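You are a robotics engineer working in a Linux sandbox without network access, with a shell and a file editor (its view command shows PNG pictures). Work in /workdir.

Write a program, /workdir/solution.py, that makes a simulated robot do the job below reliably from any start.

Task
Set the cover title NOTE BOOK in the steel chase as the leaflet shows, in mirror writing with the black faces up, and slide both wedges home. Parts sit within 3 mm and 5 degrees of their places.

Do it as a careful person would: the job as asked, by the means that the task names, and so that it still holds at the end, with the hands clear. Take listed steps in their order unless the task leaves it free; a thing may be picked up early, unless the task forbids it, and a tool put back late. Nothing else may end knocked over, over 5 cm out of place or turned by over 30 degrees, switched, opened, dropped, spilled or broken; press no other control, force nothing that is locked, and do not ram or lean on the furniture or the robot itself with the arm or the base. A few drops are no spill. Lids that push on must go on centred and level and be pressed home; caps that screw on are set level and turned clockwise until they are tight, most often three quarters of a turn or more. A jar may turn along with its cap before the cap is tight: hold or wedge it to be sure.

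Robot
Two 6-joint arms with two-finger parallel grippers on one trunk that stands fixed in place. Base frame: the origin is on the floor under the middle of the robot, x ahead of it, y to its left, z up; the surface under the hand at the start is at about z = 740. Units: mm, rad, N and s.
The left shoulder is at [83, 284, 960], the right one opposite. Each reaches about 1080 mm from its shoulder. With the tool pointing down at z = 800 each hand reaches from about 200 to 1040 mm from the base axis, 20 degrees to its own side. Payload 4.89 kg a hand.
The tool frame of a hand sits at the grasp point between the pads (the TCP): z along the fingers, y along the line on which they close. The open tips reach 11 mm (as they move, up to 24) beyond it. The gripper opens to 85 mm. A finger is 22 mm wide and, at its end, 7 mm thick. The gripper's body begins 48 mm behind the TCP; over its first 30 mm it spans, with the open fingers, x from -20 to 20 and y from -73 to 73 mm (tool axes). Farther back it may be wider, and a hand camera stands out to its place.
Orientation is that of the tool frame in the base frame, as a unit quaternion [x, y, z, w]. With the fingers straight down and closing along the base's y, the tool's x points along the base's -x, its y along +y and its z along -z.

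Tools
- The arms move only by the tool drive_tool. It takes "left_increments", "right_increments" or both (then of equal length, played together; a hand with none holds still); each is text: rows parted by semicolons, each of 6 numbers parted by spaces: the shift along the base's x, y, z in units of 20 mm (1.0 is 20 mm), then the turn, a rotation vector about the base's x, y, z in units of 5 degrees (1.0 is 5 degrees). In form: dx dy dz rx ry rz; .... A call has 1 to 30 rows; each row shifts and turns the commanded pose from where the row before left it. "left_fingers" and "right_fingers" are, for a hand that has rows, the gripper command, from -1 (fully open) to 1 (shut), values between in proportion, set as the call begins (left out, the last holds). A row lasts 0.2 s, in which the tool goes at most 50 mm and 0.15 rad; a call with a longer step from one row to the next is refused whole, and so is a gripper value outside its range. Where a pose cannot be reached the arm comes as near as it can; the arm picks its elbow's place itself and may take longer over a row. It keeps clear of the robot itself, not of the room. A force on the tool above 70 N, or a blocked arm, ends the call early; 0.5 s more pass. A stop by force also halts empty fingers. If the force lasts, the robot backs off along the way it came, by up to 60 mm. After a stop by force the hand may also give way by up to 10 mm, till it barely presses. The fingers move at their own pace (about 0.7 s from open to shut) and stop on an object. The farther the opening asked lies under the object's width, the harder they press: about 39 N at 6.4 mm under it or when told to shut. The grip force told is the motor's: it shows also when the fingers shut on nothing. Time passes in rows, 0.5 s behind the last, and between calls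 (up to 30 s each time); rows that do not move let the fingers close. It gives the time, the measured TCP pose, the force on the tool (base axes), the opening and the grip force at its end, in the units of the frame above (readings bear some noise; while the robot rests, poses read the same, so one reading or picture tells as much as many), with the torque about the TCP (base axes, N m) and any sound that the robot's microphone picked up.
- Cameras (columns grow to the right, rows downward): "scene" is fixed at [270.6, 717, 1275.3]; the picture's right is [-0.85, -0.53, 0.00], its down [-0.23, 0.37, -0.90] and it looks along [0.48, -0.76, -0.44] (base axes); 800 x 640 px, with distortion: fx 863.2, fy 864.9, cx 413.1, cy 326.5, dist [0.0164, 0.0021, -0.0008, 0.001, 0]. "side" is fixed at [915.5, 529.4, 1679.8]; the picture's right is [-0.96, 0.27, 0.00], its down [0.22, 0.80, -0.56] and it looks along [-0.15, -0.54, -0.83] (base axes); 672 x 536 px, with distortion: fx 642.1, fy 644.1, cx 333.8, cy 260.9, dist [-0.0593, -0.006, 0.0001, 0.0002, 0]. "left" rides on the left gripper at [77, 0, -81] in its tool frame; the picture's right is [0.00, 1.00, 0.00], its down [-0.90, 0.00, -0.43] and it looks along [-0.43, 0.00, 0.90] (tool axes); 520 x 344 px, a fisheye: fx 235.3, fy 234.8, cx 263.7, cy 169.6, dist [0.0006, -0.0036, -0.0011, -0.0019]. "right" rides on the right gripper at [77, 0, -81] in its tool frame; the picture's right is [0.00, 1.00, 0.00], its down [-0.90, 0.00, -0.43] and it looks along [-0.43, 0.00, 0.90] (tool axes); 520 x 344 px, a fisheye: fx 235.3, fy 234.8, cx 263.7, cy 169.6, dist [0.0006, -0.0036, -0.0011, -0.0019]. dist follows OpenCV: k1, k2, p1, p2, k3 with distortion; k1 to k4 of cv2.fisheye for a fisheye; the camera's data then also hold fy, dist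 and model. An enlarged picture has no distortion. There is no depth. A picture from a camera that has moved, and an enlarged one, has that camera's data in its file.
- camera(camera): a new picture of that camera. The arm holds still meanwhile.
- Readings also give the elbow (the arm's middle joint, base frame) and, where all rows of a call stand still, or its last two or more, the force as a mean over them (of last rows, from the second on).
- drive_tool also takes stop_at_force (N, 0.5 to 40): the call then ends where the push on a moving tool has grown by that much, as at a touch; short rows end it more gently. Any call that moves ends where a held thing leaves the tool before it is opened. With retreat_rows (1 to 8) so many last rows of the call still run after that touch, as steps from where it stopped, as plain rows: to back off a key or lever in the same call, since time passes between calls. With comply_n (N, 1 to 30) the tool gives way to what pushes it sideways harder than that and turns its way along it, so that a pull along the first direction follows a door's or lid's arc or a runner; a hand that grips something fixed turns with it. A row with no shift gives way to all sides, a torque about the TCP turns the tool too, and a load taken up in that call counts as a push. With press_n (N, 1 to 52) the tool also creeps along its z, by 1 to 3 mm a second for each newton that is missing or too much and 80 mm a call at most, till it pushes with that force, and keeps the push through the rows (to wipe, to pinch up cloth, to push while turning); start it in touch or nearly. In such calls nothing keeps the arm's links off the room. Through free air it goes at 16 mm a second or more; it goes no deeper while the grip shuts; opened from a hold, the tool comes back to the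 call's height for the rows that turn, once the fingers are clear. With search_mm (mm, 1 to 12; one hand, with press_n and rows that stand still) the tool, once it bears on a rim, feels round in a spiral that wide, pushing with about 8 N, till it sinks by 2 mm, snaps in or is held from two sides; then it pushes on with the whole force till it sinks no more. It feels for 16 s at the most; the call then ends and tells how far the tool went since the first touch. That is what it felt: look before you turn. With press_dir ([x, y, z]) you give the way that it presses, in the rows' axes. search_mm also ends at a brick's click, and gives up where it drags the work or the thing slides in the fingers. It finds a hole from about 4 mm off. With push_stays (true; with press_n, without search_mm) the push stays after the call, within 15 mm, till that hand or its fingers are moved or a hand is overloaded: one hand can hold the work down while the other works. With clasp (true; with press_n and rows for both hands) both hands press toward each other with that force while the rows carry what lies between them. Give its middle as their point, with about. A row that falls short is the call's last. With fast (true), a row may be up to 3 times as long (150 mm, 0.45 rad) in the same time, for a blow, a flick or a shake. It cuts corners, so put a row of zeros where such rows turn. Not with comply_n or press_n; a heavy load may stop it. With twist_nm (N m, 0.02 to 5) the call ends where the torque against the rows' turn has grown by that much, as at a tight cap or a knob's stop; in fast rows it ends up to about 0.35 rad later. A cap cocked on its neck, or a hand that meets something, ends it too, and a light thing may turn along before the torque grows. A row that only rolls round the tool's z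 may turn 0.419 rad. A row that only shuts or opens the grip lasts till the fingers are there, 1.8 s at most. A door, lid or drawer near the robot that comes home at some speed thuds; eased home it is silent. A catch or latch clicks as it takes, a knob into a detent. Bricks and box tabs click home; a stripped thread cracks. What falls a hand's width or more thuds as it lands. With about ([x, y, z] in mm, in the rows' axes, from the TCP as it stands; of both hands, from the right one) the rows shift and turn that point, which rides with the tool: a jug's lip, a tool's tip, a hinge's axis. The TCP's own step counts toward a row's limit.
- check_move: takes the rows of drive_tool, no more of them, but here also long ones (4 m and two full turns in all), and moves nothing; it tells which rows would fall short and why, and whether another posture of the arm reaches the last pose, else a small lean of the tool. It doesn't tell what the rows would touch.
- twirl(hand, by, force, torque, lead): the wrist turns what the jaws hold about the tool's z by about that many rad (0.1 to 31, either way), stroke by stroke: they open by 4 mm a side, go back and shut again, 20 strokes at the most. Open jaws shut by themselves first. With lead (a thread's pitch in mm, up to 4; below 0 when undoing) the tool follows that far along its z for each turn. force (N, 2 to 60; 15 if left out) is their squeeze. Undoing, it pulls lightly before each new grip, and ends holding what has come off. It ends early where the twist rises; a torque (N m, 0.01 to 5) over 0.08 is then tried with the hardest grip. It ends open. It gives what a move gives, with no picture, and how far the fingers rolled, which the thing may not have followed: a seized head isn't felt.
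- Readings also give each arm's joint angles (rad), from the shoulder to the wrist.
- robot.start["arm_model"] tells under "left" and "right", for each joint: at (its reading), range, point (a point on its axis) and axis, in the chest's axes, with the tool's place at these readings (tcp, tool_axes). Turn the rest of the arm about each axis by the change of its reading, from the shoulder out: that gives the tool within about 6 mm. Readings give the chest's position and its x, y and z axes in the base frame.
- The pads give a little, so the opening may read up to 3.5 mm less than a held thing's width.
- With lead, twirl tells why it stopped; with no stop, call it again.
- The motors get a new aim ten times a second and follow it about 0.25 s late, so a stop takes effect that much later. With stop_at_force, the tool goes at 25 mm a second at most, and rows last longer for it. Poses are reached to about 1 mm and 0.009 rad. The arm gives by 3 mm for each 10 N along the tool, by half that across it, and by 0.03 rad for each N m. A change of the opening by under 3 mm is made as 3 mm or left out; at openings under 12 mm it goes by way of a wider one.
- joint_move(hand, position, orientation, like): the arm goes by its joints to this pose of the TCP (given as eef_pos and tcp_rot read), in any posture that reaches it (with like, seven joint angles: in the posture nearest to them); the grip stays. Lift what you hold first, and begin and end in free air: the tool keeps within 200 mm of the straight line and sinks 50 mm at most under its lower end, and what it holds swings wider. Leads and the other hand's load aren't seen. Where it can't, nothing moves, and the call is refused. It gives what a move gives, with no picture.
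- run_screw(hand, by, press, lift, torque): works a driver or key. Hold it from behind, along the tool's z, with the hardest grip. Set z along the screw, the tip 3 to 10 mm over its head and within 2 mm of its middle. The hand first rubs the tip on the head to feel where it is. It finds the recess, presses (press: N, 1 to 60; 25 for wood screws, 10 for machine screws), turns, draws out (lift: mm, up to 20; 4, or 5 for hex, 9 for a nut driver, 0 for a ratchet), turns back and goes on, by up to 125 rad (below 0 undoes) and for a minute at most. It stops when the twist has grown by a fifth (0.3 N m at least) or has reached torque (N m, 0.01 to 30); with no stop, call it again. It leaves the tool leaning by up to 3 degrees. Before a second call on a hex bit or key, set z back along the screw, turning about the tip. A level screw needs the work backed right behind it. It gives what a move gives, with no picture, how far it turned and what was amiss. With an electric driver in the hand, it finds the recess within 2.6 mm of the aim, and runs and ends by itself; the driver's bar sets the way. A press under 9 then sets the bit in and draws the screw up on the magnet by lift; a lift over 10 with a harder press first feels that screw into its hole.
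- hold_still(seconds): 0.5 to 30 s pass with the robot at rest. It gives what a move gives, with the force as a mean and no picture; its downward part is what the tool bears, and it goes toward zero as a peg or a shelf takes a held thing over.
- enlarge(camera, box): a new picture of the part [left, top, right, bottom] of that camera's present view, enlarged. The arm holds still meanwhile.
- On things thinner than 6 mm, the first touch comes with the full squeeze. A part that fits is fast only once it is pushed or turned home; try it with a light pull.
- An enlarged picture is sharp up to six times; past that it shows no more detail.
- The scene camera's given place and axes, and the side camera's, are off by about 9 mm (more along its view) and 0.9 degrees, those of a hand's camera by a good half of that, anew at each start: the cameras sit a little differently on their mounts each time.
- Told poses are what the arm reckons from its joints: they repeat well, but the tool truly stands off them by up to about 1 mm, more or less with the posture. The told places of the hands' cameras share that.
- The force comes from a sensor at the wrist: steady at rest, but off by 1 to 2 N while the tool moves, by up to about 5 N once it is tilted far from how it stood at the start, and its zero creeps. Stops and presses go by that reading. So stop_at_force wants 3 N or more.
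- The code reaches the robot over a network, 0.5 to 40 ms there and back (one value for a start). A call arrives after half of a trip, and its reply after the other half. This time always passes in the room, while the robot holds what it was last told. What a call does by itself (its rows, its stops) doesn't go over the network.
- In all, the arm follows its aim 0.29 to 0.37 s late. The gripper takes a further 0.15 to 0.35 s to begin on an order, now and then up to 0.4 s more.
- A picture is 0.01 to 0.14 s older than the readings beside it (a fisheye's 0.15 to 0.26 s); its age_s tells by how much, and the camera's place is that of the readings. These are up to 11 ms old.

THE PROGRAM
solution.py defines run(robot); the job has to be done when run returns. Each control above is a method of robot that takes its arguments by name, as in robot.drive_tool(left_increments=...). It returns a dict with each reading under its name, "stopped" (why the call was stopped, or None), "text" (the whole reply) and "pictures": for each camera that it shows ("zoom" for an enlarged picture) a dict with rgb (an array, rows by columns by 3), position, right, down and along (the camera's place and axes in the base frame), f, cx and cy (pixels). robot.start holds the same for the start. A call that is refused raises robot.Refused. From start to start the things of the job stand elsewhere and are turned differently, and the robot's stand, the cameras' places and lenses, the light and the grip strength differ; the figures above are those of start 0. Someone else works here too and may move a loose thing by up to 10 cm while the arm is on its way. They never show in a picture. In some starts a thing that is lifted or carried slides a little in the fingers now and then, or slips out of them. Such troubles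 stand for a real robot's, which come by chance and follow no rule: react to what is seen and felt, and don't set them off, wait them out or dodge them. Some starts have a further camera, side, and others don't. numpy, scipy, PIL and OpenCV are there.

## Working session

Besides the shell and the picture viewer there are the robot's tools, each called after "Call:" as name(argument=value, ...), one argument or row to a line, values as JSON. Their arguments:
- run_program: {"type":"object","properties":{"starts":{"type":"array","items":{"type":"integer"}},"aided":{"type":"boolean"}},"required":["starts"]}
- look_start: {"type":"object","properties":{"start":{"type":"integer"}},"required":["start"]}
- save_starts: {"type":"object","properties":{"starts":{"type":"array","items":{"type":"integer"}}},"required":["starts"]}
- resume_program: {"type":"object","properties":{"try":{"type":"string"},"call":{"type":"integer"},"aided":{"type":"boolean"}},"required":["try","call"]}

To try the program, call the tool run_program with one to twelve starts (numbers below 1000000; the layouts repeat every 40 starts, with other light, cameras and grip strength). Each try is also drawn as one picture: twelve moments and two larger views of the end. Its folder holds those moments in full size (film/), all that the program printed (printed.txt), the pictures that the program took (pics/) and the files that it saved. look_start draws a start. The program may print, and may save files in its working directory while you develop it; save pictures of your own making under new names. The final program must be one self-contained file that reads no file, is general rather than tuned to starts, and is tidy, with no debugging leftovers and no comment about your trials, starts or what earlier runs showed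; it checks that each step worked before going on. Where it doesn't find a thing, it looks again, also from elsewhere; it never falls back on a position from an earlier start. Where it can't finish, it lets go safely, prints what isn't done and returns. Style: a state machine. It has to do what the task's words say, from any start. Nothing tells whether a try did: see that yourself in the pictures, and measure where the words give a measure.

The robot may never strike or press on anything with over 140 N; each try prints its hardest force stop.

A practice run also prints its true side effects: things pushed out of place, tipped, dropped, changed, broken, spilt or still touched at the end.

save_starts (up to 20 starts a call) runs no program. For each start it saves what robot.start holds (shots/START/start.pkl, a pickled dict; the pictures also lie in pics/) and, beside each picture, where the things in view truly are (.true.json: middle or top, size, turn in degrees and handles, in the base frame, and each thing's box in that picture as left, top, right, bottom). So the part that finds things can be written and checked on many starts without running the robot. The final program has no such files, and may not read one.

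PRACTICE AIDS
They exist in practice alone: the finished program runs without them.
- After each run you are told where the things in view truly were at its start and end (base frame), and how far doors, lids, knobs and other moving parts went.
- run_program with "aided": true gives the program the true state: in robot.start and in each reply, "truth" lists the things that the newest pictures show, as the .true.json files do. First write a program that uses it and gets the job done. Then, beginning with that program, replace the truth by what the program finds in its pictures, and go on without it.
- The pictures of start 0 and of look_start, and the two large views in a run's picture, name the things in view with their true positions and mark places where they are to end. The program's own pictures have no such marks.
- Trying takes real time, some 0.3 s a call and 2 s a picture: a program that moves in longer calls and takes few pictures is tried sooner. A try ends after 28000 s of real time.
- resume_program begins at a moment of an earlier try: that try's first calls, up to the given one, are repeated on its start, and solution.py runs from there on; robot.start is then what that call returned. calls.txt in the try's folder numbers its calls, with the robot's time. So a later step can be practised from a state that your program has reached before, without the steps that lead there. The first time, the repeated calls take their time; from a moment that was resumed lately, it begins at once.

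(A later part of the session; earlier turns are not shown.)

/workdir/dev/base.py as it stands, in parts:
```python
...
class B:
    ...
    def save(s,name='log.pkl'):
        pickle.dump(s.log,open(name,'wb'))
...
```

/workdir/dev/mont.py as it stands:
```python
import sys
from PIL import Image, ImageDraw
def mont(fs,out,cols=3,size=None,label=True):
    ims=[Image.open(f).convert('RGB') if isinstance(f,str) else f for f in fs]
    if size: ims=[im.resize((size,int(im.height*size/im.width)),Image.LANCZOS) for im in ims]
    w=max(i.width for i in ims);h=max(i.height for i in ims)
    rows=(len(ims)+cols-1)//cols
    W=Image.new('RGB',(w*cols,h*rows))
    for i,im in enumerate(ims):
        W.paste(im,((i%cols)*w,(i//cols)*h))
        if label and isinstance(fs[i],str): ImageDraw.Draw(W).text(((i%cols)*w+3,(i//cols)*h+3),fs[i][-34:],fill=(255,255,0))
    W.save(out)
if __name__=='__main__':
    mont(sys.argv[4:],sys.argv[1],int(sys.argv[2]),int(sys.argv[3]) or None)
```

```bash
cd /workdir && cat src/b_parts.py src/g_grips.py
```

```text
# ---------------------------------------------------------------- the parts

CHASE_OUTSIDE, CHASE_INSIDE = np.array([202.0, 162.0]), np.array([170.0, 130.0])
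RIM_SEEN = CHASE_OUTSIDE - 0.6       # its edges are rounded
BOARD_SIZE = (320.0, 840.0)
TABLE = 740.0                        # about; the true height is felt
WALL, FLOOR, BOARD = 12.0, 7.0, 12.0  # rim over floor, floor over board, board over table
TO_HEAD, TO_LEFT = np.array([0.0, 1.0, 0.0]), np.array([-1.0, 0.0, 0.0])
RELIEF = 3.0                         # the black face stands this far proud of the brass
LETTERS = {"N": 26, "O": 21.8, "T": 20, "E": 18, "B": 18.8, "K": 23.8}  # widths of their bodies
WEDGE_FORCE = 9.0                    # a wedge is driven until it bears this,
BITE = 1.5                           # or until it is this far past its place

# The black faces as seen from above: half width, then strokes as (thickness, points).
RING = [(7.45 * np.cos(a), 8.7 * np.sin(a)) for a in np.linspace(0, 2 * np.pi, 33)]
GLYPHS = {
    "N": (11.8, [(5, [(-9.3, 12), (-9.3, -12)]), (5, [(9.3, 12), (9.3, -12)]), (5, [(-9.9, -12), (9.9, 12)])]),
    "O": (9.7, [(4, RING)]),
    "T": (8.9, [(3.6, [(-10, 8.5), (10, 8.5)]), (4.8, [(0, 9), (0, -12)])]),
    "E": (7.5, [(4.5, [(5.2, -12), (5.2, 12)]), (3.5, [(9, 8.6), (-9, 8.6)]), (3.5, [(9, 0.1), (-5, 0.1)]),
                (3.5, [(9, -8.6), (-9, -8.6)])]),
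    "B": (8.1, [(4.3, [(5.9, -12), (5.9, 12)]),
                (3.8, [(6, 8.6), (-2, 8.6), (-4.3, 7.3), (-5, 5), (-4.3, 2.4), (-1.5, 0.3), (6, 0.3)]),
                (3.8, [(-2, 0.2), (-5.1, -1.8), (-5.9, -4.5), (-5.1, -7.2), (-2.5, -8.6), (6, -8.6)])]),
    "K": (10.5, [(5, [(8, -12), (8, 12)]), (3.8, [(-9, 12), (5.6, -1)]), (4.4, [(-9, -12), (1.5, 1)])]),
    "rule": (50, [(2.4, [(-52, 0), (52, 0)])]),
}


class Kind:
    """A kind of part: an upright prism on a four-sided outline, about its own middle."""
    FACES = [(0, 1, 2, 3), (7, 6, 5, 4), (0, 4, 5, 1), (1, 5, 6, 2), (2, 6, 7, 3), (3, 7, 4, 0)]

    def __init__(self, name, material, outline, height, half_turns=""):
        self.name, self.material, self.height = name, material, height
        self.outline = np.array(outline, float)
        self.corners = np.array([(x, y, z) for z in (height / 2, -height / 2) for x, y in outline])
        self.size = np.ptp(self.corners, axis=0)
        self.symmetries = [np.eye(4)] + [pose(rotation=turn(axis, 180)) for axis in half_turns]
        swaps = [np.eye(3)[list(order)] for order in itertools.permutations(range(3))]
        self.rolls = [pose(rotation=swap * np.linalg.det(swap)) for swap in swaps  # turns of a box that hardly show
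                      if half_turns == "xyz" and np.abs(swap @ self.size - self.size).max() < 9]
        self.faces = self.corners[np.array(self.FACES)]
        self.middles = self.faces.mean(axis=1)
        across = np.cross(self.faces[:, 2] - self.faces[:, 0], self.faces[:, 3] - self.faces[:, 1])
        self.normals, self.areas = unit(across), np.linalg.norm(across, axis=1) / 2
        sides = [{frozenset(e) for e in zip(f, f[1:] + f[:1])} for f in self.FACES]
        edges = sorted(set.union(*sides), key=sorted)
        self.edges = np.array([sorted(e) for e in edges])
        self.edge_faces = np.array([[i for i, s in enumerate(sides) if e in s] for e in edges])
        s, t = (g.reshape(-1, 1, 1) for g in np.meshgrid(*[np.linspace(0.1, 0.9, 5)] * 2))
        a, b, c, d = self.faces.transpose(1, 0, 2)
        self.face_points = ((a + s * (b - a)) * (1 - t) + (d + s * (c - d)) * t).transpose(1, 0, 2)
        self.glyph = self._glyph(*GLYPHS[name]) if name in GLYPHS else None
        self.solid = self.corners + [0, 0, RELIEF] * (self.corners[:, 2:] > 0) * (name in GLYPHS)

    def _glyph(self, half_width, strokes):
        """Points of the printing face, and how black each is."""
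        half = self.size[:2] / 2
        image = np.zeros(np.round(half[::-1] * 20).astype(int), np.float32)
        for thickness, points in strokes:
            line = np.round((np.array(points) + half) * 10).astype(np.int32)
            cv2.polylines(image, [line], False, 1.0, round(thickness * 10))
        y, x = np.indices(image.shape) / 10 - half[::-1, None, None]
        image *= (np.abs(x) < half_width) & (np.abs(y) < 10.3)
        columns, rows = (np.linspace(1.2 - h, h - 1.2, n) for h, n in zip(half, (15, 16)))
        points = box_corners(columns, rows, [self.height / 2 + 0.7 * RELIEF])
        return points, sample(cv2.GaussianBlur(image, (0, 0), 4), (points[:, :2] + half) * 10)

    def resting(self, face):
        """A rotation that lays this face down."""
        return Rotation.align_vectors([-UP], [self.normals[face]])[0].as_matrix()

    def stands_on(self, face):
        """Whether its weight falls well within this face."""
        moments = cv2.moments(hull(self.outline))
        weight = np.array([moments["m10"], moments["m01"], 0]) / moments["m00"]
        rotation = self.resting(face)
        return depth_inside(self.faces[face] @ rotation.T, rotation @ weight) > 3.6

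    def face_down(self, place):
        return int((self.normals @ place[2, :3]).argmin())

    def upright(self, place, within=50):
        return max((place @ s)[2, 2] for s in self.symmetries) > np.cos(np.radians(within))

    def roofs(self, place):
        """The faces that look upwards."""
        return list(apply(place, self.solid)[np.array(self.FACES)][self.normals @ place[2, :3] > 0.05])

    def lowest(self, poses):
        return apply(poses, self.solid)[..., 2].min(axis=-1)

    def nearest_twin(self, place, wanted):
        """Of the poses that look the same as this one, the one turned most like the wanted one."""
        return max((place @ s for s in self.symmetries), key=lambda p: np.trace(p[:3, :3].T @ wanted[:3, :3]))


def rectangle(width, depth):
    return [(-width / 2, -depth / 2), (width / 2, -depth / 2), (width / 2, depth / 2), (-width / 2, depth / 2)]


def make_kinds():
    kinds = [Kind(name, "brass", rectangle(width, 25), 21, "z" * (name in "NO")) for name, width in LETTERS.items()]
    kinds += [
        Kind("rule", "brass", rectangle(101, 8), 21, "z"),
        Kind("spacer", "lead", rectangle(17, 25), 19, "xyz"),
        Kind("bar", "beech", rectangle(133, 20), 18, "xyz"),
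        Kind("block", "beech", rectangle(30, 58), 18, "xyz"),
        Kind("long stick", "walnut", [(-66, -20.5), (66, 1.5), (66, 20.5), (-66, 20.5)], 18),
        Kind("short stick", "walnut", [(-10.5, -39), (-2.5, -39), (10.5, 39), (-10.5, 39)], 18),
        Kind("wedge", "orange", [(-15, -9.5), (15, -12), (15, 12), (-15, 9.5)], 20, "x"),
    ]
    return {kind.name: kind for kind in kinds}


KINDS = make_kinds()


class Slot:
    """The place of a part in the chase, with u to the right and v towards the foot.

    The part is lowered at one of its landings (shifts in u and v, and a turn), slid to the
    left until slack mm are left, let go, and pushed the rest of the way.
    """

    def __init__(self, name, u, v, yaw=0.0, landings=((7, 18, 0), (7, 22, 0)), slack=0.5, way=TO_HEAD):
        self.kind, self.slack, self.way = KINDS[name], slack, way
        self.home = flat(u, -v, self.kind.height / 2, yaw)
        self.landings = [flat(u + du, -v - dv, self.kind.height / 2, yaw + turned) for du, dv, turned in landings]
        self.is_wedge = name == "wedge"
        self.place = None     # where its part was last seen, in the frame of the chase
        self.stirred = False  # whether the part was touched since
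        self.stops = []       # the ways in which a push has brought it to a stop
        self.pushes = self.full_pushes = 0
        self.adoptions = 0    # how often a loose part was found to lie here already

    def take(self, place):
        """Its part now lies on the floor about here."""
        place = self.kind.nearest_twin(place, self.home)
        self.place = flat(*place[:2, 3], self.home[2, 3], yaw_of(place))
        self.stirred, self.stops, self.pushes, self.full_pushes = True, [], 0, 0

    def on_its_way(self, place):
        """Whether a part that lies so needs only to be pushed home."""
        way = np.linspace(self.home, self.landings[0], 30)[:, :3, 3]
        return np.linalg.norm(way - place[:3, 3], axis=1).min() < 10 and abs(place[2, 3] - self.home[2, 3]) < 3 \
            and angle_between(self.kind.nearest_twin(place, self.home), self.home) < 12

    def slid(self, landing):
        """A landing, moved to the left as far as the part goes while it is held."""
        if self.slack is None:
            return landing
        left = [apply(place, self.kind.corners)[:, 0].min() for place in (self.home, landing)]
        return shifted(landing, [left[0] - left[1], 0, 0])

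    def short_of_home(self, way):
        """How far the farthest corner has yet to go this way; of a wedge, the hindmost."""
        home, now = (apply(place, self.kind.corners) @ way for place in (self.home, self.place))
        return home.min() - now.min() if self.is_wedge else (home - now).max()

    def ways_to_go(self):
        """The ways in which the part still wants a push: a wedge until it is tight, the others to close a gap."""
        if self.pushes >= 6 + 2 * self.is_wedge:
            return []
        if self.is_wedge:
            return [self.way] if self.short_of_home(self.way) > (0.8 * len(self.stops) or -0.4 * BITE) else []
        return [way for way in (TO_HEAD, TO_LEFT) if self.short_of_home(way) > 1.4 + 0.7 * self.stops.count(tuple(way))]

    def sits_well(self):
        if self.place is None or self.is_wedge and not self.stops and self.short_of_home(self.way) > 0:
            return False
        return distance(self.place, self.home) < 3 and angle_between(self.place, self.home) < 5


def make_slots():
    """The forme in the leaflet's order."""
    def line(names, v):
        edges = 30 + np.cumsum([0] + [KINDS[name].size[0] for name in names])
        return [Slot(name, (left + right) / 2, v) for name, left, right in zip(names, edges, edges[1:])]

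    taper = np.degrees(np.arctan(2.5 / 30))
    return [
        Slot("bar", 66.5, 10),
        Slot("block", 15, 49),
        *line(["spacer", "E", "T", "O", "N"], 32.5),
        Slot("rule", 80.5, 49, slack=0.8),
        *line(["spacer", "K", "O", "O", "B"], 65.5),
        Slot("short stick", 143.7, 39, landings=[(7, 28, 0), (7, 32, 0)], slack=1.2),
        Slot("long stick", 66, 98.5, landings=[(7, dv, -yaw) for dv in (9, 11, 13) for yaw in (5, 6.5, 8)]),
        Slot("wedge", 69.1, 119.2, taper, [(du, dv, -taper) for du in (62, 66) for dv in (-3, -5)], None, TO_LEFT),
        Slot("wedge", 159.3, 37.7, -90 - taper, [(du, dv, taper) for du in (-3, -5) for dv in (50, 58)], None),
    ]
# ---------------------------------------------------------------- planning grips

OPPOSITE_FACES = ((0, 1), (2, 4), (3, 5))
STEEPEST = 62.0  # degrees that the tool may lean


class Grips:
    """Ways to hold a part: tool poses in the part's frame, widths, and how good each is."""

    def __init__(self, tools, widths, merits):
        self.tools, self.widths, self.merits = tools, widths, merits

    def __getitem__(self, chosen):
        return Grips(self.tools[chosen], self.widths[chosen], self.merits[chosen])

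    def __len__(self):
        return len(self.widths)


def grips_between(kind, first, second):
    """The grips with the pads on these two faces, at every pitch and depth."""
    closing = unit(kind.normals[first] - kind.normals[second])
    forward = np.eye(3)[0 if first == 0 else 2]
    plane = np.array([forward, np.cross(closing, forward)])
    faces = kind.solid[np.array(kind.FACES)[[first, second]]]
    shared = cv2.intersectConvexConvex(*(hull(face @ plane.T) for face in faces))[1][:, 0]
    low, high = shared.min(axis=0), shared.max(axis=0)
    spots = box_corners(*(np.arange(a + 0.75, b, 1.5) for a, b in zip(low, high)), [0])[:, :2]
    spots = spots[[depth_inside(shared, spot) > 0 for spot in spots]]
    sides = [(face[0] - spots @ plane) @ normal / (closing @ normal)
             for face, normal in zip(faces, kind.normals[[first, second]])]
    tips = box_corners(*(np.linspace(a - 4, b + 4, 15 if b - a < 40 else 23) for a, b in zip(low, high)), [0])[:, :2]
    tools, widths, merits = [], [], []
    for pitch in np.radians(np.arange(0, 360, 15)):
        along = np.array([np.cos(pitch), np.sin(pitch)])
        offsets = spots - tips[:, None]
        under = (np.abs(offsets @ along + 17) < 17) & (np.abs(offsets @ [-along[1], along[0]]) < FINGER / 2)
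        for tip, covered in zip(tips, under):
            area = covered.sum() * 1.5 ** 2
            if area < 35:
                continue
            width, middle = (sides[0] - sides[1])[covered].max(), (sides[0] + sides[1])[covered].mean() / 2
            if width > WIDEST - 15:
                continue
            z = along @ plane
            position = tip @ plane + middle * closing - tip_reach(width) * z
            if ((kind.solid - position) @ z).min() < -42:
                continue
            lever = np.linalg.norm(spots[covered].mean(axis=0))
            for y in (closing, -closing):
                tools.append(pose(position, np.column_stack([np.cross(y, z), y, z])))
                widths.append(width)
                merits.append(1.5 * np.sqrt(min(area / 260, 1)) - 0.012 * lever - 0.003 * width)
    return tools, widths, merits


@functools.cache
def grips_of(kind):
    columns = zip(*(grips_between(kind, *pair) for pair in OPPOSITE_FACES))
    return Grips(*(np.array(sum(column, [])) for column in columns))


@functools.cache
def turnovers(kind):
    """For each face: the faces that one grip can turn it onto, and how many such turns the part is from upright."""
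    def can_turn(a, b):
        axis = np.cross(kind.normals[a], kind.normals[b])
        return np.linalg.norm(axis) > 0.9 and np.ptp(kind.solid @ unit(axis)) < WIDEST - 15 and kind.stands_on(b)

    onto = [[b for b in range(6) if can_turn(a, b)] for a in range(6)]
    steps = [0 if kind.upright(pose(rotation=kind.resting(face))) else 9 for face in range(6)]
    for _ in range(4):
        steps = [min([steps[a]] + [steps[b] + 1 for b in onto[a]]) for a in range(6)]
    return onto, steps


def ways_to_pick(arm, terrain, part, botched):
    """The grips that get at the part, their merits counting the room; and the openings to come with.

    botched: poses of the tool at which a pick has failed.
    """
    grips = grips_of(part.kind)
    grips = grips[lean_of(part.place @ grips.tools) < STEEPEST]
    tools = part.place @ grips.tools
    spare = np.minimum(*(arm.wrist(shifted(tools, rise * UP))[1] for rise in (0, 30)))
    tips = apply(tools, hand_points(grips.widths, grips.widths)[:, HAND[:, 2] == 0][:, :30])
    possible = (spare >= 0) & (terrain.clearance(tips) >= 0)
    grips, tools, spare = grips[possible], tools[possible], spare[possible]
    rooms = []
    for gap in (7.0, 4.0):
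        points = hand_points(grips.widths, grips.widths + 2 * gap)
        clear = [arm.clearance(terrain, shifted(tools, rise * way_out(tools)), points) for rise in (0, 18)]
        rooms.append(np.minimum(np.minimum(*clear), gap - 2))
    room = np.maximum(*rooms)
    botches = sum((np.linalg.norm((tools - tool)[:, :3, 3], axis=1) < 20) & (tools[:, :3, 2] @ tool[:3, 2] > 0.9)
                  & (np.abs(tools[:, :3, 1] @ tool[:3, 1]) > 0.9) for tool in botched)
    grips.merits = grips.merits + 0.45 * np.sqrt(np.maximum(room, 0)) - 0.008 * lean_of(tools) \
        + 0.01 * np.minimum(spare, 25) - 0.5 * botches
    openings = grips.widths + np.where(rooms[0] >= rooms[1], 14, 8)
    usable = (room >= 0) & (botches < 2)
    return grips[usable], openings[usable]


def ways_to_land(arm, terrain, chase, slot, grips):
    """Yields (index of grip, merit, pose of the part as it lands, pose after the slide) for setting it in the chase."""
    kind = slot.kind
    underside = along_outline(kind.corners[4:], 14) + 6 * UP
    for landing, twin in itertools.product(slot.landings, kind.symmetries):
        places = chase @ landing @ twin, chase @ slot.slid(landing) @ twin
        chosen = np.flatnonzero(lean_of(places[0] @ grips.tools) < (8 if len(grips) > 1 else 25))
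        own_room = terrain.clearance(apply(chase @ landing, underside)[None])[0]
        if own_room < 0 or not len(chosen):
            continue
        some = grips[chosen]
        points = hand_points(some.widths, some.widths + RELEASE)
        down, slid = (arm.clearance(terrain, place @ some.tools, points) for place in places)
        merits = some.merits + 0.35 * np.sqrt(np.clip(np.minimum(down, own_room), 0, 3)) \
            + 0.35 * np.sqrt(np.clip(slid, 0, 2)) - 0.8 * (slid < 0)
        for index, merit in zip(chosen[down >= 0], merits[down >= 0]):
            yield index, merit, *places


def way_to_rest(arm, terrain, kind, face, grips, spots):
    """The best (index of grip, pose of the part) for laying it on this face at one of these spots, or None."""
    rest = pose(rotation=kind.resting(face))
    rest = shifted(rest, -kind.lowest(rest) * UP)
    tools = rest @ grips.tools
    lowest = apply(tools, hand_points(grips.widths, grips.widths + 10))[..., 2].min(axis=1)
    merits = grips.merits + 0.3 * np.sqrt(np.clip(lowest - 1.5, 0, 4)) - 0.008 * lean_of(tools)
    order = [i for i in np.argsort(-merits) if lowest[i] > 2 and lean_of(tools[i]) < STEEPEST]
    by_attitude = {tuple(tools[i, :3, :3].round(1).ravel()): i for i in order[::-1]}
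    onto, steps = turnovers(kind)
    next_axis = np.cross(kind.normals[face], kind.normals[min(onto[face], key=steps.__getitem__)])
    for index in sorted(by_attitude.values(), key=lambda i: -merits[i]):
        places = np.array([flat(*spot, yaw) @ rest for spot in spots for yaw in range(0, 360, 15)])
        tools = places @ grips.tools[index]
        points = hand_points(grips.widths[index], grips.widths[index] + 10)
        down, lifted = (arm.clearance(terrain, shifted(tools, rise * UP), points) for rise in (0, 10))
        free = (down >= 0) & (lifted >= 8) & (arm.wrist(shifted(tools, 50 * UP))[1] > 10)
        cost = np.repeat(np.arange(len(spots)), 24) * 0.15 + 0.5 * tools[:, 0, 0] + 0.5 * np.abs(tools[:, 0, 2])
        cost += (steps[face] > 0) * 2 * np.abs(places[:, 1, :3] @ next_axis)
        if free.any():
            return index, places[np.where(free, cost, np.inf).argmin()]
    return None


def way_to_push(arm, terrain, chase, slot, way):
    """Where the shut fingers begin and end a push of the slot's part, and whether that takes it home; or None.

    They push with their narrow, upright sides, as low as they can so that the part does not tip.
    """
    across = np.cross(UP, way)
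    outline = along_outline(apply(slot.place, slot.kind.corners[4:]), 60)
    travel, middle = slot.short_of_home(way), slot.place[:3, 3] @ across
    options = []
    for height, offset, heading in itertools.product((3.0, WALL + 2.3), np.arange(-12, 12.1, 1.0), (0, 180)):
        aside = np.abs(outline @ across - middle - offset)
        behind = outline[aside < 7] @ way
        bearing = outline[aside < 7][behind < behind.min() + 3] @ across if len(behind) else [0]
        if np.ptp(bearing) < 3.5 or height > 0.8 * np.ptp(outline @ way) and height > WALL:
            continue
        start = ((outline[aside < 11] @ way).min() - FINGER / 2 - 3.5) * way + (middle + offset) * across
        rotation = turn("z", heading + np.degrees(np.arctan2(way[1], way[0]))) @ DOWN
        length = 3.5 + (min(travel, 20) if height > WALL else travel)
        options.append((chase @ pose(start + (height + tip_reach(0)) * UP, rotation), length,
                        -0.08 * abs(offset) - 1.5 * (height > WALL)))
    if not options:
        return None
    starts, lengths, merits = map(np.array, zip(*options))
    direction = chase[:3, :3] @ way
    strokes = np.outer(lengths - 4, direction)
    room = np.min([arm.clearance(terrain, shifted(starts, share * strokes), hand_points(0, 0))
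                   for share in (0, 0.5, 1)], axis=0)
    merits += 0.5 * np.sqrt(np.clip(room, 0, 2)) + 0.2 * starts[:, :3, 0] @ arm.tool[:3, 0]
    if room.max() < 0:
        return None
    best = np.where(room >= 0, merits, -np.inf).argmax()
    return starts[best], shifted(starts[best], direction * lengths[best]), lengths[best] >= travel


def way_to_drag(arm, terrain, part):
    """Where the shut fingertips press on a part's top, and the shift that leaves it the most room; or None."""
    kind, place = part.kind, part.place
    roofs = apply(place, kind.solid)[np.array(kind.FACES)]
    top = roofs[(kind.normals @ place[2, :3]).argmax()].mean(axis=0)
    inner = apply(place, kind.corners - 1.5 * np.sign(kind.corners))
    underside = along_outline(inner[list(kind.FACES[kind.face_down(place)])], 12) + 2 * UP
    around = (underside[::3, None] + at_height(16 * COMPASS[::5], 0)).reshape(-1, 3)
    bearing = arm.bearing(top)[0]
    tools = np.array([pose(top + offset, turn("z", bearing) @ turn("y", -lean) @ turn("z", heading) @ DOWN)
                      for lean in (0, 25) for heading in range(-90, 90, 15)
                      for offset in box_corners((0, -4, 4), (0, -4, 4), [0])]) @ pose(-tip_reach(0) * UP)
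    tools = shifted(tools, np.outer(top[2] - apply(tools, hand_points(0, 0))[..., 2].min(axis=1), UP))
    merits = []
    shifts = [length * direction for length in (16, 32) for direction in at_height(COMPASS[::2], 0)]
    for shift in shifts:
        swept = (underside + np.linspace(0.2, 1, 9)[:, None, None] * shift).reshape(1, -1, 3)
        room = (terrain.height(around + shift) < underside[:, 2].min()).mean()
        tippy = np.ptp(underside @ unit(shift)) < 0.5 * np.ptp(inner[:, 2])
        nearer = unit(arm.shoulder - top) @ unit(shift)
        merits.append(room - 0.3 * tippy + 0.05 * nearer if terrain.clearance(swept)[0] >= 0 else -np.inf)
    for index in np.argsort(merits)[::-1][:np.isfinite(merits).sum()]:
        room = np.min([arm.clearance(terrain, shifted(tools, share * shifts[index] + UP), hand_points(0, 0))
                       for share in (0, 0.5, 1)], axis=0)
        if room.max() >= 0:
            best = np.where(room >= 0, np.minimum(room, 2) - 0.1 * lean_of(tools), -np.inf).argmax()
            return tools[best], shifts[index]
    return None
```

```bash
cd /workdir && cat src/e_recognise.py && cat dev/rebuild.py
```

```text
# ---------------------------------------------------------------- finding parts in views

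PART_MATERIALS = ("orange", "brass", "walnut", "lead", "beech")
LOOKALIKES = {"brass": ("beech",), "walnut": ("beech", "dark brown"), "orange": ("beech",)}
SURE_RATING, FAIR_RATING = 0.7, 0.55
STREWN, BATCH = 40000, 300  # poses that a search begins with, and that are rated at a time


def own_share(view, material):
    """How surely a pixel belongs to a part of this material, whose shaded sides may look like another."""
    return sum(view.share(shade) for shade in (material, *LOOKALIKES.get(material, ())))


def blobs(view, material, level, ignored, granted):
    """The patches of a material as (outline in pixels, middle in the room, area in mm2, whole).

    ignored and granted are masks of pixels that do not count, and that count in any case.
    """
    scale = view.scale(view.on_plane(np.array([260.0, 260.0]), level))
    size = 2 * max(1, round(0.9 * scale)) + 1
    usable = view.free() & ~ignored
    core = (view.share(material) > 0.5) & usable
    if material == "brass":
        rim = morph(core, cv2.MORPH_DILATE, 3 * size)
        core = morph(core | (rim & (view.share("black") > 0.5)), cv2.MORPH_CLOSE, size)
    core = morph(core | granted, cv2.MORPH_OPEN, size)
    own = morph((own_share(view, material) > 0.5) & usable, cv2.MORPH_OPEN, size)
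    edge = ~morph(view.free(), cv2.MORPH_ERODE, 5)
    found = []
    for pixels in components(core, 50 * scale ** 2):
        patch = np.zeros(core.shape, bool)
        patch[pixels[:, 1], pixels[:, 0]] = True
        if (view.share(material)[patch] > 0.5).mean() < 0.25:
            continue
        for _ in range(20 if material == "walnut" else 2):
            patch |= morph(patch, cv2.MORPH_DILATE, size) & own
        outline = hull(np.argwhere(patch)[:, ::-1])
        ground = view.on_plane(outline, level).astype(np.float32)
        moments = cv2.moments(ground[:, :2].copy())
        if moments["m00"] > 90:
            middle = np.array([moments["m10"], moments["m01"], level * moments["m00"]]) / moments["m00"]
            found.append((outline, middle, moments["m00"], not edge[patch].any()))
    return found


def fit_outlines(kind, sightings, middle):
    """Poses, from every way to lie, at which the part's outlines are those sighted, and their misfits."""
    poses = np.array([pose(middle, turn("z", yaw) @ kind.resting(face))
                      for face in range(6) for yaw in range(0, 360, 40)])
    targets = []
    for view, outline in sightings:
        reach = outline @ COMPASS.T
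        trusted = sample(morph(view.free(), cv2.MORPH_ERODE, 7).astype(np.float32), outline[reach.argmax(axis=0)])
        targets.append((view, reach.max(axis=0) + 0.5, (trusted > 0.9) / view.scale(middle)))

    def misses(places, shown):
        corners = apply(places, kind.corners)
        return np.concatenate([((view.project(corners) @ COMPASS.T + shown[..., None]).max(axis=1) - reach)
                               * weight - 0.3 * (weight > 0) for view, reach, weight in targets], axis=1)

    steps = np.diag([1, 1, 1] + [2 / kind.size.max()] * 3)
    for round_ in range(14):
        shown = np.zeros((len(poses), 8))
        if kind.material == "lead":  # its upright faces mirror the ground and do not show
            facing_up = poses[:, 2, :3] @ kind.normals.T > 0.55
            shown -= 1e4 * (facing_up @ np.eye(8)[np.array(kind.FACES)].sum(axis=1) == 0)
        miss = misses(poses, shown)
        slopes = np.stack([(misses(nudged(poses, np.tile(0.05 * s, (len(poses), 1))), shown) - miss) / 0.05
                           for s in steps], axis=2)
        weighted = (slopes / np.maximum(np.abs(miss), 0.7)[..., None]).transpose(0, 2, 1)
        damping = np.diag([0.3] * 3 + [30 if round_ < 3 else 0.3] * 2 + [0.3])
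        poses = nudged(poses, -np.linalg.solve(weighted @ slopes + damping, weighted @ miss[..., None])[..., 0] @ steps)
    return poses, np.minimum(np.abs(miss), 4).mean(axis=1)


class Evidence:
    """Rates poses of a kind of part by its edges, its material and its black face in the views."""

    def __init__(self, kind, views, middle, top_only=False, cover=(), held=False):
        self.kind, self.top_only, self.layers = kind, top_only, []
        for view in views:
            scale = view.scale(middle)
            visible = (view.free() | held) & ~view.paint(cover)
            own, light = own_share(view, kind.material), view.colours()[..., 2]
            maps = np.float32(np.dstack([own, light, visible, view.share("black")]))
            levels = []
            for width in (1.4, 0.45):
                blur = max(1.0, round(0.55 * width * scale, 1))
                colours = view.colours(blur) * np.float32([1, 1, 0.6])
                levels.append((max(width * scale, 1.2), colours, cv2.GaussianBlur(maps, (0, 0), blur)))
            self.layers.append((view, levels))

    def of(self, kind):
        """The same evidence, for another kind of the same material."""
        other = copy.copy(self)
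        other.kind = kind
        return other

    def rate(self, poses, fine=True):
        """From about 0 (nothing there) to about 1 for each pose."""
        if len(poses) > BATCH:
            return np.concatenate([self.rate(poses[i:i + BATCH], fine) for i in range(0, len(poses), BATCH)])
        sums = np.sum([self._rate_view(view, *levels[fine], poses) for view, levels in self.layers], axis=0)
        edges, outline, faces, glyph = sums[::2] / (sums[1::2] + 1e-6)
        if self.kind.material == "lead":
            return edges * faces
        rating = 0.6 * edges + 0.4 * faces if self.top_only else 0.4 * edges + 0.3 * outline + 0.3 * faces
        if self.kind.glyph is None:
            return rating
        return 0.6 * rating + 0.4 * np.where(sums[7] > 0.25, glyph, 0.35)

    def facing(self, poses, view):
        """Per pose and face: the cosine of the angle at which the view meets it."""
        normals = self.kind.normals @ poses[:, :3, :3].transpose(0, 2, 1)
        return (unit(view.eye - apply(poses, self.kind.middles)) * normals).sum(axis=2), normals[..., 2]

    def _shown(self, values, visible):
        """Ratings of points, with a middling one for those that are hidden."""
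        return visible * values + (1 - visible) * (0.85 if self.top_only else 0.45)

    def _rate_view(self, view, width, colours, maps, poses):
        kind = self.kind
        facing, upward = self.facing(poses, view)
        shown = facing > 0.03
        if self.top_only or kind.material == "lead":
            shown &= upward > 0.55
        corners = view.project(apply(poses, kind.corners))
        start, end = corners[:, kind.edges[:, 0]], corners[:, kind.edges[:, 1]]
        across = unit(end - start)[..., ::-1] * [1, -1]
        across *= np.sign(((start - corners.mean(axis=1, keepdims=True)) * across).sum(axis=2, keepdims=True))
        points = start[:, :, None] + np.linspace(0.1, 0.9, 6)[:, None] * (end - start)[:, :, None]
        outer, inner = points + width * across[:, :, None], points - width * across[:, :, None]
        on_edge = sample(colours, points)  # a joint between like parts is a dark line, not a step
        contrast = sum(np.linalg.norm(sample(colours, side) - on_edge, axis=3) for side in (outer, inner))
        outer, inner = sample(maps, outer), sample(maps, inner)
        sides = shown[:, kind.edge_faces].sum(axis=2)[..., None]
        length = np.sqrt(np.linalg.norm(end - start, axis=2))[..., None] * (sides > 0)
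        visible = np.minimum(outer[..., 2], inner[..., 2])
        edges = self._shown(np.minimum(1.3 * contrast / (contrast + 0.1), 1), visible)
        outline = self._shown(inner[..., 0] - outer[..., 0], visible)
        on_faces = sample(maps, view.project(apply(poses, kind.face_points.reshape(-1, 3)))).reshape(-1, 6, 25, 4)
        own = self._shown(on_faces[..., 0], on_faces[..., 2]).mean(axis=2)
        glyph, glyph_weight = np.zeros((2, len(poses)))
        if kind.glyph is not None:
            own[:, 0], glyph = self._rate_glyph(sample(maps, view.project(apply(poses, kind.glyph[0]))), facing[:, 0])
            glyph_weight = np.clip(0.4 + 4 * facing[:, 0], 0, 1)
        area = kind.areas * facing * shown
        return [(edges * length).mean(axis=2).sum(axis=1), length.sum(axis=(1, 2)),
                (outline * length * (sides == 1)).mean(axis=2).sum(axis=1), (length * (sides == 1)).sum(axis=(1, 2)),
                (own * area).sum(axis=1), area.sum(axis=1), glyph * glyph_weight, glyph_weight]

    def _rate_glyph(self, samples, facing):
        """How brassy the shoulder is, and how well the black face fits: by its pattern or, edge on, by its colour."""
        wanted = self.kind.glyph[1]
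        brass, light, visible, black = samples.transpose(2, 0, 1)
        tone = visible * (np.average(light, 1, visible + 1e-6)[:, None] - light)
        strength = np.maximum(np.linalg.norm(tone, axis=1), 0.2 * len(wanted) ** 0.5)
        pattern = tone @ unit(wanted - wanted.mean()) / strength
        edge_on = np.clip((0.7 - facing) / 0.2, 0, 1)
        colour = np.minimum(1.2 * np.average(self._shown(black, visible), 1, wanted), 0.9)
        shoulder = np.average(self._shown(np.minimum(brass + black * edge_on[:, None], 1), visible), 1, 1 - wanted)
        return shoulder, pattern + edge_on * (colour - pattern)

    def climb(self, place, spread, axes=np.eye(3), first=120):
        """The best pose near this one, and its rating. spread: mm along and degrees about the axes."""
        random = np.random.default_rng(0)
        spread = np.append(spread[:3], np.radians(spread[3:]))
        settled = np.repeat([2.0, 5 / self.kind.size.max()], 3)
        for round_ in range(12):
            steps = (random.uniform(-1, 1, (120 if round_ else first, 6)) * spread).reshape(-1, 3) @ axes.T
            steps = steps.reshape(-1, 6)
            steps[0] = 0
            best = np.argsort(-self.rate(nudged(place, steps), fine=round_ > 3))
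            place = nudged(place, steps[best[:12 if round_ else 1]].mean(axis=0))[0]
            spread = np.minimum(spread * (0.8 if round_ else 1), settled)
        return place, float(self.rate(place[None])[0])


def laid_flat(kind, place, most=16.0):
    """The pose set level on the face that it nearly lies on; None if it leans more than this."""
    normals = kind.normals @ place[:3, :3].T
    normal = normals[normals[:, 2].argmin()]
    if -normal[2] < np.cos(np.radians(most)):
        return None
    return pose(place[:3, 3], Rotation.align_vectors([-UP], [normal])[0].as_matrix() @ place[:3, :3])


def crossing(sightings, z):
    """The point at which the sight lines to these outlines meet; in doubt, at this height."""
    matrix, vector = np.diag([0, 0, 0.01]), 0.01 * z * UP
    for view, outline in sightings:
        ray = unit(view.rays((outline.min(axis=0) + outline.max(axis=0)) / 2))
        matrix, vector = matrix + np.eye(3) - np.outer(ray, ray), vector + view.eye - ray * (ray @ view.eye)
    return np.linalg.solve(matrix, vector)


def guesses_by_outline(material, sightings, middle):
    """For each kind of this material, the poses at which it would show these outlines."""
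    fits = [(kind, *fit_outlines(kind, sightings, middle)) for kind in KINDS.values() if kind.material == material]
    least = min(misfit.min() for _, _, misfit in fits)
    return [(kind, poses[misfit < least + 0.9]) for kind, poses, misfit in fits]


def guesses_by_trial(material, views, outline, levels, cover):
    """For each kind of this material, the fittest of poses that are strewn over an outline and then bred."""
    random = np.random.default_rng(0)
    masks = [np.where(v.free() & ~v.paint(cover), own_share(v, material) + v.share("black") > 0.4, 0.5) for v in views]
    masks = [cv2.blur(np.float32(mask), (9, 9)) for mask in masks]
    low, high = outline[:, :2].min(axis=0), outline[:, :2].max(axis=0)
    guesses = []
    for kind in (kind for kind in KINDS.values() if kind.material == material):
        evidence = Evidence(kind, views, outline.mean(axis=0), cover=cover)
        inner = np.concatenate([kind.corners - 2 * np.sign(kind.corners), 0.8 * kind.middles])
        turns = Rotation.create_group("O" if kind.size.max() < 40 else "D2").as_matrix()
        lying = np.array([pose(rotation=kind.resting(face)) for face in range(6)])
        poses = shifted(lying, -np.outer(kind.lowest(lying), UP))[random.integers(6, size=STREWN)]
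        poses = nudged(poses, np.column_stack([random.uniform(low, high, (STREWN, 2)), random.choice(levels, STREWN),
                                               np.outer(random.uniform(0, 2 * np.pi, STREWN), UP)]))
        for round_, (kept, spread) in enumerate([(2000, 2.5), (2000, 2.0), (400, 1.5)] + [(150, 1.5), (150, 1.0)] * 3):
            if round_ < 3:
                points = apply(poses, inner)
                fitness = sum(sample(mask, view.project(points)).mean(axis=1) for view, mask in zip(views, masks))
            else:
                fitness = evidence.rate(poses, fine=False)
            parents = poses[np.argsort(-fitness)[:kept]]
            steps = random.normal(0, spread, (10 * kept, 6)) * np.repeat([1, 2.5 / kind.size.max()], 3)
            children = nudged(np.repeat(parents, 10, axis=0), steps)
            children[::4, :3, :3] = children[::4, :3, :3] @ random.choice(turns, len(children[::4]))
            poses = np.concatenate([parents, children])
        guesses.append((kind, poses))
    return guesses


def recognise(guesses, views, middle, levels, cover, expected=None):
    """The best (kind, pose, rating) that can be made of these guesses at a part near a point.

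    levels: the heights that the part may lie on; cover: the solids of other parts;
    expected: a (kind, pose) that is likelier than others.
    """
    def hovering(kind, place):
        return min(kind.lowest(place) - levels, key=abs)

    def odds(kind, place):
        likely = expected is not None and kind is expected[0] \
            and angle_between(kind.nearest_twin(place, expected[1]), expected[1]) < 15
        return 0.04 * kind.upright(place) + 0.04 * likely - 0.02 * np.clip(abs(hovering(kind, place)) - 1, 0, 5)

    rated, evidence = [], Evidence(guesses[0][0], views, middle, cover=cover)
    for kind, poses in guesses:
        if len(poses):
            evidence = evidence.of(kind)
            ratings = evidence.rate(poses, fine=False)
            rated += [(ratings[i] + odds(kind, poses[i]), evidence, poses[i]) for i in np.argsort(-ratings)[:60]]
    tried, results = [], [(-1, None, None, 0.0)]
    for _, evidence, place in sorted(rated, key=lambda g: -g[0]):
        kind, swing = evidence.kind, 150 / evidence.kind.size.max()
        if len(tried) == 7 or any(k is kind and angle_between(kind.nearest_twin(place, p), p) < 12
                                  and distance(place, p) < 5 for k, p in tried):
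            continue
        tried.append((kind, place))
        place, rating = evidence.climb(place, (1.2, 1.2, 1.2, swing, swing, swing))
        level = laid_flat(kind, place)
        if level is not None:
            level, level_rating = evidence.climb(level, (0.8, 0.8, 0.8, 0, 0, 0.4 * swing))
            if level_rating > rating - 0.03:
                place, rating = level, level_rating
        results.append((rating + odds(kind, place), kind, place, rating))
    _, kind, place, _ = max(results, key=lambda r: r[0])
    for roll in kind.rolls if kind else []:
        level = laid_flat(kind, place @ roll, 90)
        level = shifted(level, -hovering(kind, level) * UP)
        level, rating = evidence.of(kind).climb(level, (6, 6, 0.8, 0, 0, 400 / kind.size.max()), first=2500)
        results.append((rating + odds(kind, level), kind, level, rating))
    _, kind, place, rating = max(results, key=lambda r: r[0])
    if kind is not None and abs(hovering(kind, place)) < 4:
        sight = unit(np.mean([view.eye for view in views], axis=0) - place[:3, 3])
        place = shifted(place, -sight * hovering(kind, place) / sight[2])
    return kind, place, rating


def slid_in_hand(kind, view, place, tool_axes):
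    """The pose of a held part if it is clearly not the one believed; else None. Lead only mirrors the hand."""
    if kind.material == "lead":
        return None
    evidence = Evidence(kind, [view], place[:3, 3], held=True)
    _, rating = evidence.climb(place, (1.5, 0.5, 1.5, 0, 60 / kind.size.max(), 1), tool_axes)
    results = [evidence.climb(place, (12, 0.5, 9, 0, 14, 1), tool_axes, first=2500)]
    length, closing = place[:3, kind.size.argmax()], tool_axes[:, 1]
    if kind.size.max() > 50 and abs(length @ closing) < 0.5:
        axes = np.column_stack([length, closing, np.cross(length, closing)])
        results.append(evidence.climb(place, (0.6 * kind.size.max(), 0.5, 2, 0, 4, 1), axes, first=2500))
    other, other_rating = max(results, key=lambda result: result[1])
    return other if other_rating > max(rating + 0.08, FAIR_RATING) else None
# rebuild a Workshop from the pictures of an unaided run
exec(open('/workdir/dev/lib.py').read())
_W=state('020_start1015'); MOUNT=_W.arms['right'].mount
def zv(run,call,cam):
    calls=[l.split() for l in open('/workdir/runs/%s/calls.txt'%run)]
    n=sum(1 for l in calls if l[0].isdigit() and int(l[0])<=int(call) and l[3] in('enlarge','camera'))
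    f=sorted(glob.glob('/workdir/runs/%s/pics/*_zoom.png'%run),key=lambda f:int(f.split('/')[-1].split('_')[0]))[n-1]
    d=json.load(open(f[:-3]+'json')); d['rgb']=cv2.imread(f)[...,::-1].copy(); v=View(d,cam)
    v.hand_solids=[apply(v.told@inverse(MOUNT),s) for s in finger_solids(85)]; return v
def rebuild(run,x,y,yaw,z=771.9):
    E=[int(l.split()[0]) for l in open('/workdir/runs/%s/calls.txt'%run) if 'enlarge' in l]
    w=state('020_start1015'); w.loose=[]; w.slots=make_slots(); L,R=Camera(),Camera()
    lv=[zv(run,c,L) for c in E[:2]]; rv=[zv(run,c,R) for c in E[2:8]]; L.balance(lv); R.balance(rv)
    w.rim=fit_rim([zv(run,c,R) for c in E[14:20]],flat(x,y,z,yaw),(14,5,2),calibrate=True); w.level=z-19
    w.site=Site.spot(lv+rv,w.level,w.rim[:3,3]); return w,R
```

```bash
cd /workdir && export OMP_NUM_THREADS=1 OPENBLAS_NUM_THREADS=1 && python3 - <<'E'
import sys
sys.path.insert(0,'dev')
from mont import mont
from PIL import Image
o=lambda r,n:Image.open(f'runs/029_start{r}/pics/{n}_zoom.png').convert('RGB')
ims=[o(2016,761).crop((70,280,210,440)),o(2016,766).crop((70,280,210,440)),o(2016,784).crop((70,280,210,440)),o(2015,640).crop((70,290,210,450))]
ims=[i.resize((490,560),Image.LANCZOS) for i in ims]
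W=Image.new('RGB',(490*4,560))
for k,i in enumerate(ims): W.paste(i,(490*k,0))
W.save('/tmp/a.png')
E
cat dev/t_roll4.py; cat dev/hooks.py
```

```text
src=open('/workdir/dev/t_roll3.py').read(); exec(src[:src.index('def one')])
run='024_start2003'; w,R=rebuild(run,731,-170,-90)
E=[int(l.split()[0]) for l in open('/workdir/runs/%s/calls.txt'%run) if 'enlarge' in l]
for c in [e for e in E if 200<e<360]:
    v=zv(run,c,R); rim=fit_rim([v],w.rim,(5,2))
    if rim is None or not 1.6<v.scale(rim[:3,3])<2.6: continue
    w.slots=make_slots()
    for s in w.slots[:3]: s.place=s.home
    for s in w.slots[3:7]:
        s.place=shifted(s.home,[1.8,0,0])
        if not w.locate(s,v): s.place=None; break
    w.locate(w.slots[2],v); print('rolled',c,'filled',len(w.filled()),f1(np.array(test(w,w.slots[2],v))*100))
# ======== development hooks ========
import pickle, time, traceback, base64, copy, os
FIRST='choose'; MAX_CALLS=1100; RESUME=None; STOP_AFTER=99; VERBOSE=1; KEEP=False
class Spy:
    def __init__(s,robot): s.r=robot; s.start=robot.start; s.Refused=robot.Refused; s.n=0; s.truth={}; s.pics=0; s.t=0; s.last=[]
    def __getattr__(s,name):
        def call(**kw):
            s.n+=1
            r=getattr(s.r,name)(**kw)
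            s.t=r.get('time',s.t)
            if name=='enlarge': s.pics+=1; s.last=r.get('truth') or []
            if r.get('stopped') and 'as much as was asked' not in r['stopped']: log('   STOP',r['stopped'][:150])
            return r
        return call
SPY=None; JOB=None
def log(*a):
    with open('log.txt','a') as f: print('[%d]'%SPY.n,*a,file=f)
def f1(v): return np.array2string(np.array(v,float).round(1),separator=' ').replace('  ',' ')
def truth_near(p,mat=None):
    T=[t for t in SPY.last if 'chase' not in t['name']]
    return min(T,key=lambda t:np.linalg.norm(np.array(t['centre'])-p),default=None)
def vs_truth(kind,P):
    c=apply(P,[0,0,1.5*(kind.glyph is not None)]); t=truth_near(c)
    if t is None or kind.name=='wedge': return ''
    return '| T %s d%s yaw%+.1f tilt %d'%(t['name'].split()[-1],f1(c-t['centre']),(yaw_of(P)-t['yaw']+90)%180-90,t['tilt'])
def keep(name,obj):
    if KEEP: pickle.dump(obj,open('%03d_%s.pkl'%(SPY.n,name),'wb'))
def bare(v):
    return dict(v.__dict__,cache={},camera=dict(v.camera.__dict__))
def draw(name,v,items):
    img=np.clip(v.rgb*1.2,0,255).astype(np.uint8)
    for kind,P in items:
        c=v.project(apply(P,kind.corners))
        for i,j in kind.edges:
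            if j<4 or len(items)==1: cv2.line(img,tuple(np.round(c[i]*8).astype(int)),tuple(np.round(c[j]*8).astype(int)),(255,0,0) if j<4 else (0,255,255),1,cv2.LINE_AA,3)
    cv2.imwrite('d%03d_%s.jpg'%(SPY.n,name),img[...,::-1])
_make_out=Workshop.make_out; _trial=guesses_by_trial
def guesses_by_trial(*a):
    log('   (trial)'); return _trial(*a)
def make_out(s,part,S,middle):
    keep('rec',(part.material,[(bare(v),o) for v,o in S],snapshot(s),s.loose.index(part),SPY.last,middle))
    k,P,r=_make_out(s,part,S,middle)
    log('   rec',len(S),s.arm.side[0],k.name,'r%.2f'%r,f1(P[:3,3]),'yaw %.0f face %d tilt %.0f low %.1f'%(yaw_of(P),k.face_down(P),np.degrees(np.arccos(np.clip(P[2,2],-1,1))),k.lowest(P)),vs_truth(k,P))
    draw('rec',S[-1][0],[(k,P)])
    return k,P,r
Workshop.make_out=make_out
_slid=slid_in_hand
def slid_in_hand(kind,view,place,axes):
    P=_slid(kind,view,place,axes); keep('hand',(kind.name,bare(view),place,axes,SPY.last))
    if P is not None:
        d=axes.T@(P-place)[:3,3]; a=axes.T@Rotation.from_matrix(P[:3,:3]@place[:3,:3].T).as_rotvec(degrees=True)
        log('   SLID',f1(d),f1(a),vs_truth(kind,P)); draw('hand',view,[(kind,P)])
    else: log('   hand',vs_truth(kind,place))
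    return P
_climb=Evidence.climb; BEST=[0]
def climb(s,*a,**k):
    P,r=_climb(s,*a,**k); BEST[0]=max(BEST[0],r); return P,r
Evidence.climb=climb
_locate=Workshop.locate
def locate(s,slot,view):
    if slot is s.filled()[0]: keep('check',(bare(view),s.rim,[(i,x.place) for i,x in enumerate(s.slots)],SPY.last))
    st=slot.stirred; BEST[0]=0; ok=_locate(s,slot,view); r=BEST[0]
    d=(slot.place-slot.home)[:2,3]*[1,-1]; y=wrap(yaw_of(slot.place)-yaw_of(slot.home))
    if st or r<0.82 or np.abs(d).max()>1.5 or s.slots[-1].place is not None:
        log('   at' if ok else '   NOT at',slot.kind.name,'r%.2f'%r,f1(d),'%.1fdeg'%y,vs_truth(slot.kind,s.chase@slot.place))
    if slot is s.filled()[-1] or not ok: draw('check',view,[(x.kind,s.chase@x.place) for x in s.filled()])
    return ok
Workshop.locate=locate
_stock=Workshop.take_stock
def take_stock(s,views):
    old=list(s.loose); _stock(s,views); P=lambda p:(p.kind.name if p.kind else p.material[:2],*p.middle[:2].astype(int).tolist(),int(p.area))
    a=[P(p) for p in s.loose if p not in old]; b=[P(p) for p in old if p not in s.loose]
    if a or b: log('   stock','+%s'%a if a else '','-%s'%b if b else '')
Workshop.take_stock=take_stock
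_fit_rim=fit_rim
def fit_rim(views,rim,reaches,calibrate=False,known=False):
    r=_fit_rim(views,rim,reaches,calibrate,known)
    if calibrate:
        e=views[0].camera.error; keep('calib',([bare(v) for v in views],rim))
        log('   calib',None if r is None else (f1(r[:3,3]),round(yaw_of(r),2)),f1(e[:3,3]),f1(Rotation.from_matrix(e[:3,:3]).as_rotvec(degrees=True)),[(t['centre'],t['yaw']) for t in SPY.last if 'chase' in t['name']])
    elif r is None: log('   rim not fitted')
    elif distance(r,rim)>1.2 or angle_between(r,rim)>0.7: log('   rim moved',f1((r-rim)[:2,3]),'%.1f'%angle_between(r,rim))
    return r
fit_rim.__globals__['fit_rim']=fit_rim
_stays=rim_stays
def rim_stays(v,r):
    x=_stays(v,r)
    if not x: log('   rim does not stay')
    return x
_feel=Arm.feel
def feel(s,goal,force,slow=10.0):
    st=s.tool; t=_feel(s,goal,force,slow); u=unit((goal-st)[:3,3])
    if VERBOSE>1: log('   feel',force,'touch' if t else 'free','left %.1f of %.1f'%((goal-s.tool)[:3,3]@u,distance(goal,st)))
    return t
Arm.feel=feel
DROPS=0; ON_TOP=0; DROP_FROM=0; RNG=None; DROPPED=set()
_drive=Arm.drive
def drive(s,path,opening=None,**o):
    global RNG
    j=JOB
    if DROPS and s.load is not None and j.face is None and j.goal is not None and not o and len(path)>4 and j.slot not in DROPPED and j.slots.index(j.slot)>=DROP_FROM and np.linalg.norm((path[-1]-j.goal[0])[:2,3])<40 and j.in_chase(path[-1][:3,3]):
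        if RNG is None: RNG=np.random.default_rng(int(abs(j.rim[0,3])*1000))
        DROPPED.add(j.slot)
        if RNG.random()<DROPS:
            w=s.opening; top=RNG.random()<ON_TOP and j.filled()
            if top:
                _drive(s,path); q=top[int(RNG.integers(len(top)))]; c=j.top_of(q); p=RNG.dirichlet([1,1,1,1])@c
                g=shifted(s.tool,np.append((p-apply(s.tool,s.load.mean(axis=0)))[:2],0)); _drive(s,s.through([g],20)); tail=[g]
            else:
                k=max(1,len(path)-int(RNG.integers(2,7))); _drive(s,path[:k]); tail=path[k:]
            s.load=None
            e=nudged(tail[-1],np.append(RNG.normal(0,5,2),[0,*RNG.normal(0,.06,3)]))[0]
            _drive(s,s.through([*tail[:-1],e],28) if not top else s.through([e],28),w+8); _drive(s,[s.tool],0)
            log('   INJECTED',j.slot.kind.name,'ON TOP' if top else '')
            raise Trouble('the part slipped out of the fingers')
    return _drive(s,path,opening,**o)
Arm.drive=drive
_route=Arm.route
def route(s,terrain,goal,opening,level,detours,shunned):
    st=_route(s,terrain,goal,opening,level,detours,shunned)
    if st is not None and s.load is not None and len(shunned):
        L=apply(s.through(st,4.0),s.load.mean(axis=0,keepdims=True))[:,0]
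        d=max(depth_inside(JOB.top_of(q),p) for q in JOB.filled() for p in L)
        if d>-6: log('   OVER',JOB.part.kind.name,'%.0f'%d)
    return st
Arm.route=route
def snapshot(job):
    P=lambda p:dict(p.__dict__,kind=p.kind and p.kind.name)
    return dict(level=job.level,site=(job.site.board,job.site.table),rim=job.rim,cams={h:a.camera.__dict__ for h,a in job.arms.items()},arm=job.arm.side,
      slots=[{k:getattr(s,k) for k in('place','pushes','full_pushes','stirred','stops','adoptions')} for s in job.slots],loose=[P(p) for p in job.loose],mount={h:(a.mount,{k:v for k,v in a.lens.items() if k!='rgb'}) for h,a in job.arms.items()})
def restore(job,d):
    job.level,job.rim,job.calibrated,job.surveys=d['level'],d['rim'],True,1
    job.site=Site(*d['site']); job.arm=job.arms[d['arm']]
    for h,a in job.arms.items(): a.camera.__dict__.update(d['cams'][h]); a.mount=d['mount'][h][0]
    for s,v in zip(job.slots,d['slots']): s.__dict__.update(v)
    for p in d['loose']:
        q=Part(None); q.__dict__.update(p); q.kind=KINDS.get(p['kind']); job.loose.append(q)
def run(robot):
    global SPY,JOB
    SPY=Spy(robot)
    if RESUME:
        d=pickle.loads(base64.b64decode(RESUME))
        SPY.start=dict(robot.start,pictures={h:dict(d['mount'][h][1],rgb=np.zeros((344,520,3))) for h in('left','right')})
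    JOB=job=Job(SPY); state=job.begin
    if RESUME: restore(job,d); state=getattr(job,FIRST)
    t0=time.time(); c0=time.process_time(); troubles=0
    while state is not None:
        name=state.__name__
        if name=='choose':
            pickle.dump(snapshot(job),open('state%03d.pkl'%SPY.n,'wb'))
            if len(job.filled())>=STOP_AFTER or SPY.n>MAX_CALLS: state=job.finish
        if SPY.n>MAX_CALLS+100: break
        try:
            state=state()
            if name=='survey' and job.site: log('SURVEY',f1(job.site.board[[0,2],:2].ravel()),'level %.1f'%job.level,len(job.loose))
            if name=='choose' and job.slot: log('CHOOSE',job.slots.index(job.slot),job.slot.kind.name,job.part and f1(job.part.middle),'e',job.effort)
            if name=='plan' and state==job.pick:
                T=job.part.place@job.grip.tools[0]
                log('   plan',job.arm.side,'face',job.face,'merit %.2f w %.1f open %.0f lean %.0f'%(job.grip.merits[0],job.grip.widths[0],job.opening,lean_of(T)),'tip',f1(apply(job.grip.tools[0],[0,0,tip_reach(job.grip.widths[0])])))
            if name=='plan' and state==job.check: log('   ADOPTED')
            if name=='pick': log('   picked %.1f'%job.arm.width)
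            if name=='lower' and job.face is not None: log('   rested',f1(job.part.middle))
            if name in('search','give_up'): log('  ',name.upper())
            if name=='drag': log('   DRAG',f1(job.part.middle),job.part.failures)
            if name=='push': log('   push',job.shove[0].kind.name,'v' if job.shove[1][1] else 'u',len(job.shove[0].stops))
        except (Trouble,robot.Refused) as e:
            log('TROUBLE in',name,':',e); troubles+=1
            state={job.finish:None,job.give_up:job.finish}.get(state,job.recover)
        except Exception:
            log('CRASH',traceback.format_exc()); raise
    log('END calls',SPY.n,'pics',SPY.pics,'sim',SPY.t,'real %.0f cpu %.0f'%(time.time()-t0,time.process_time()-c0),'troubles',troubles)
```

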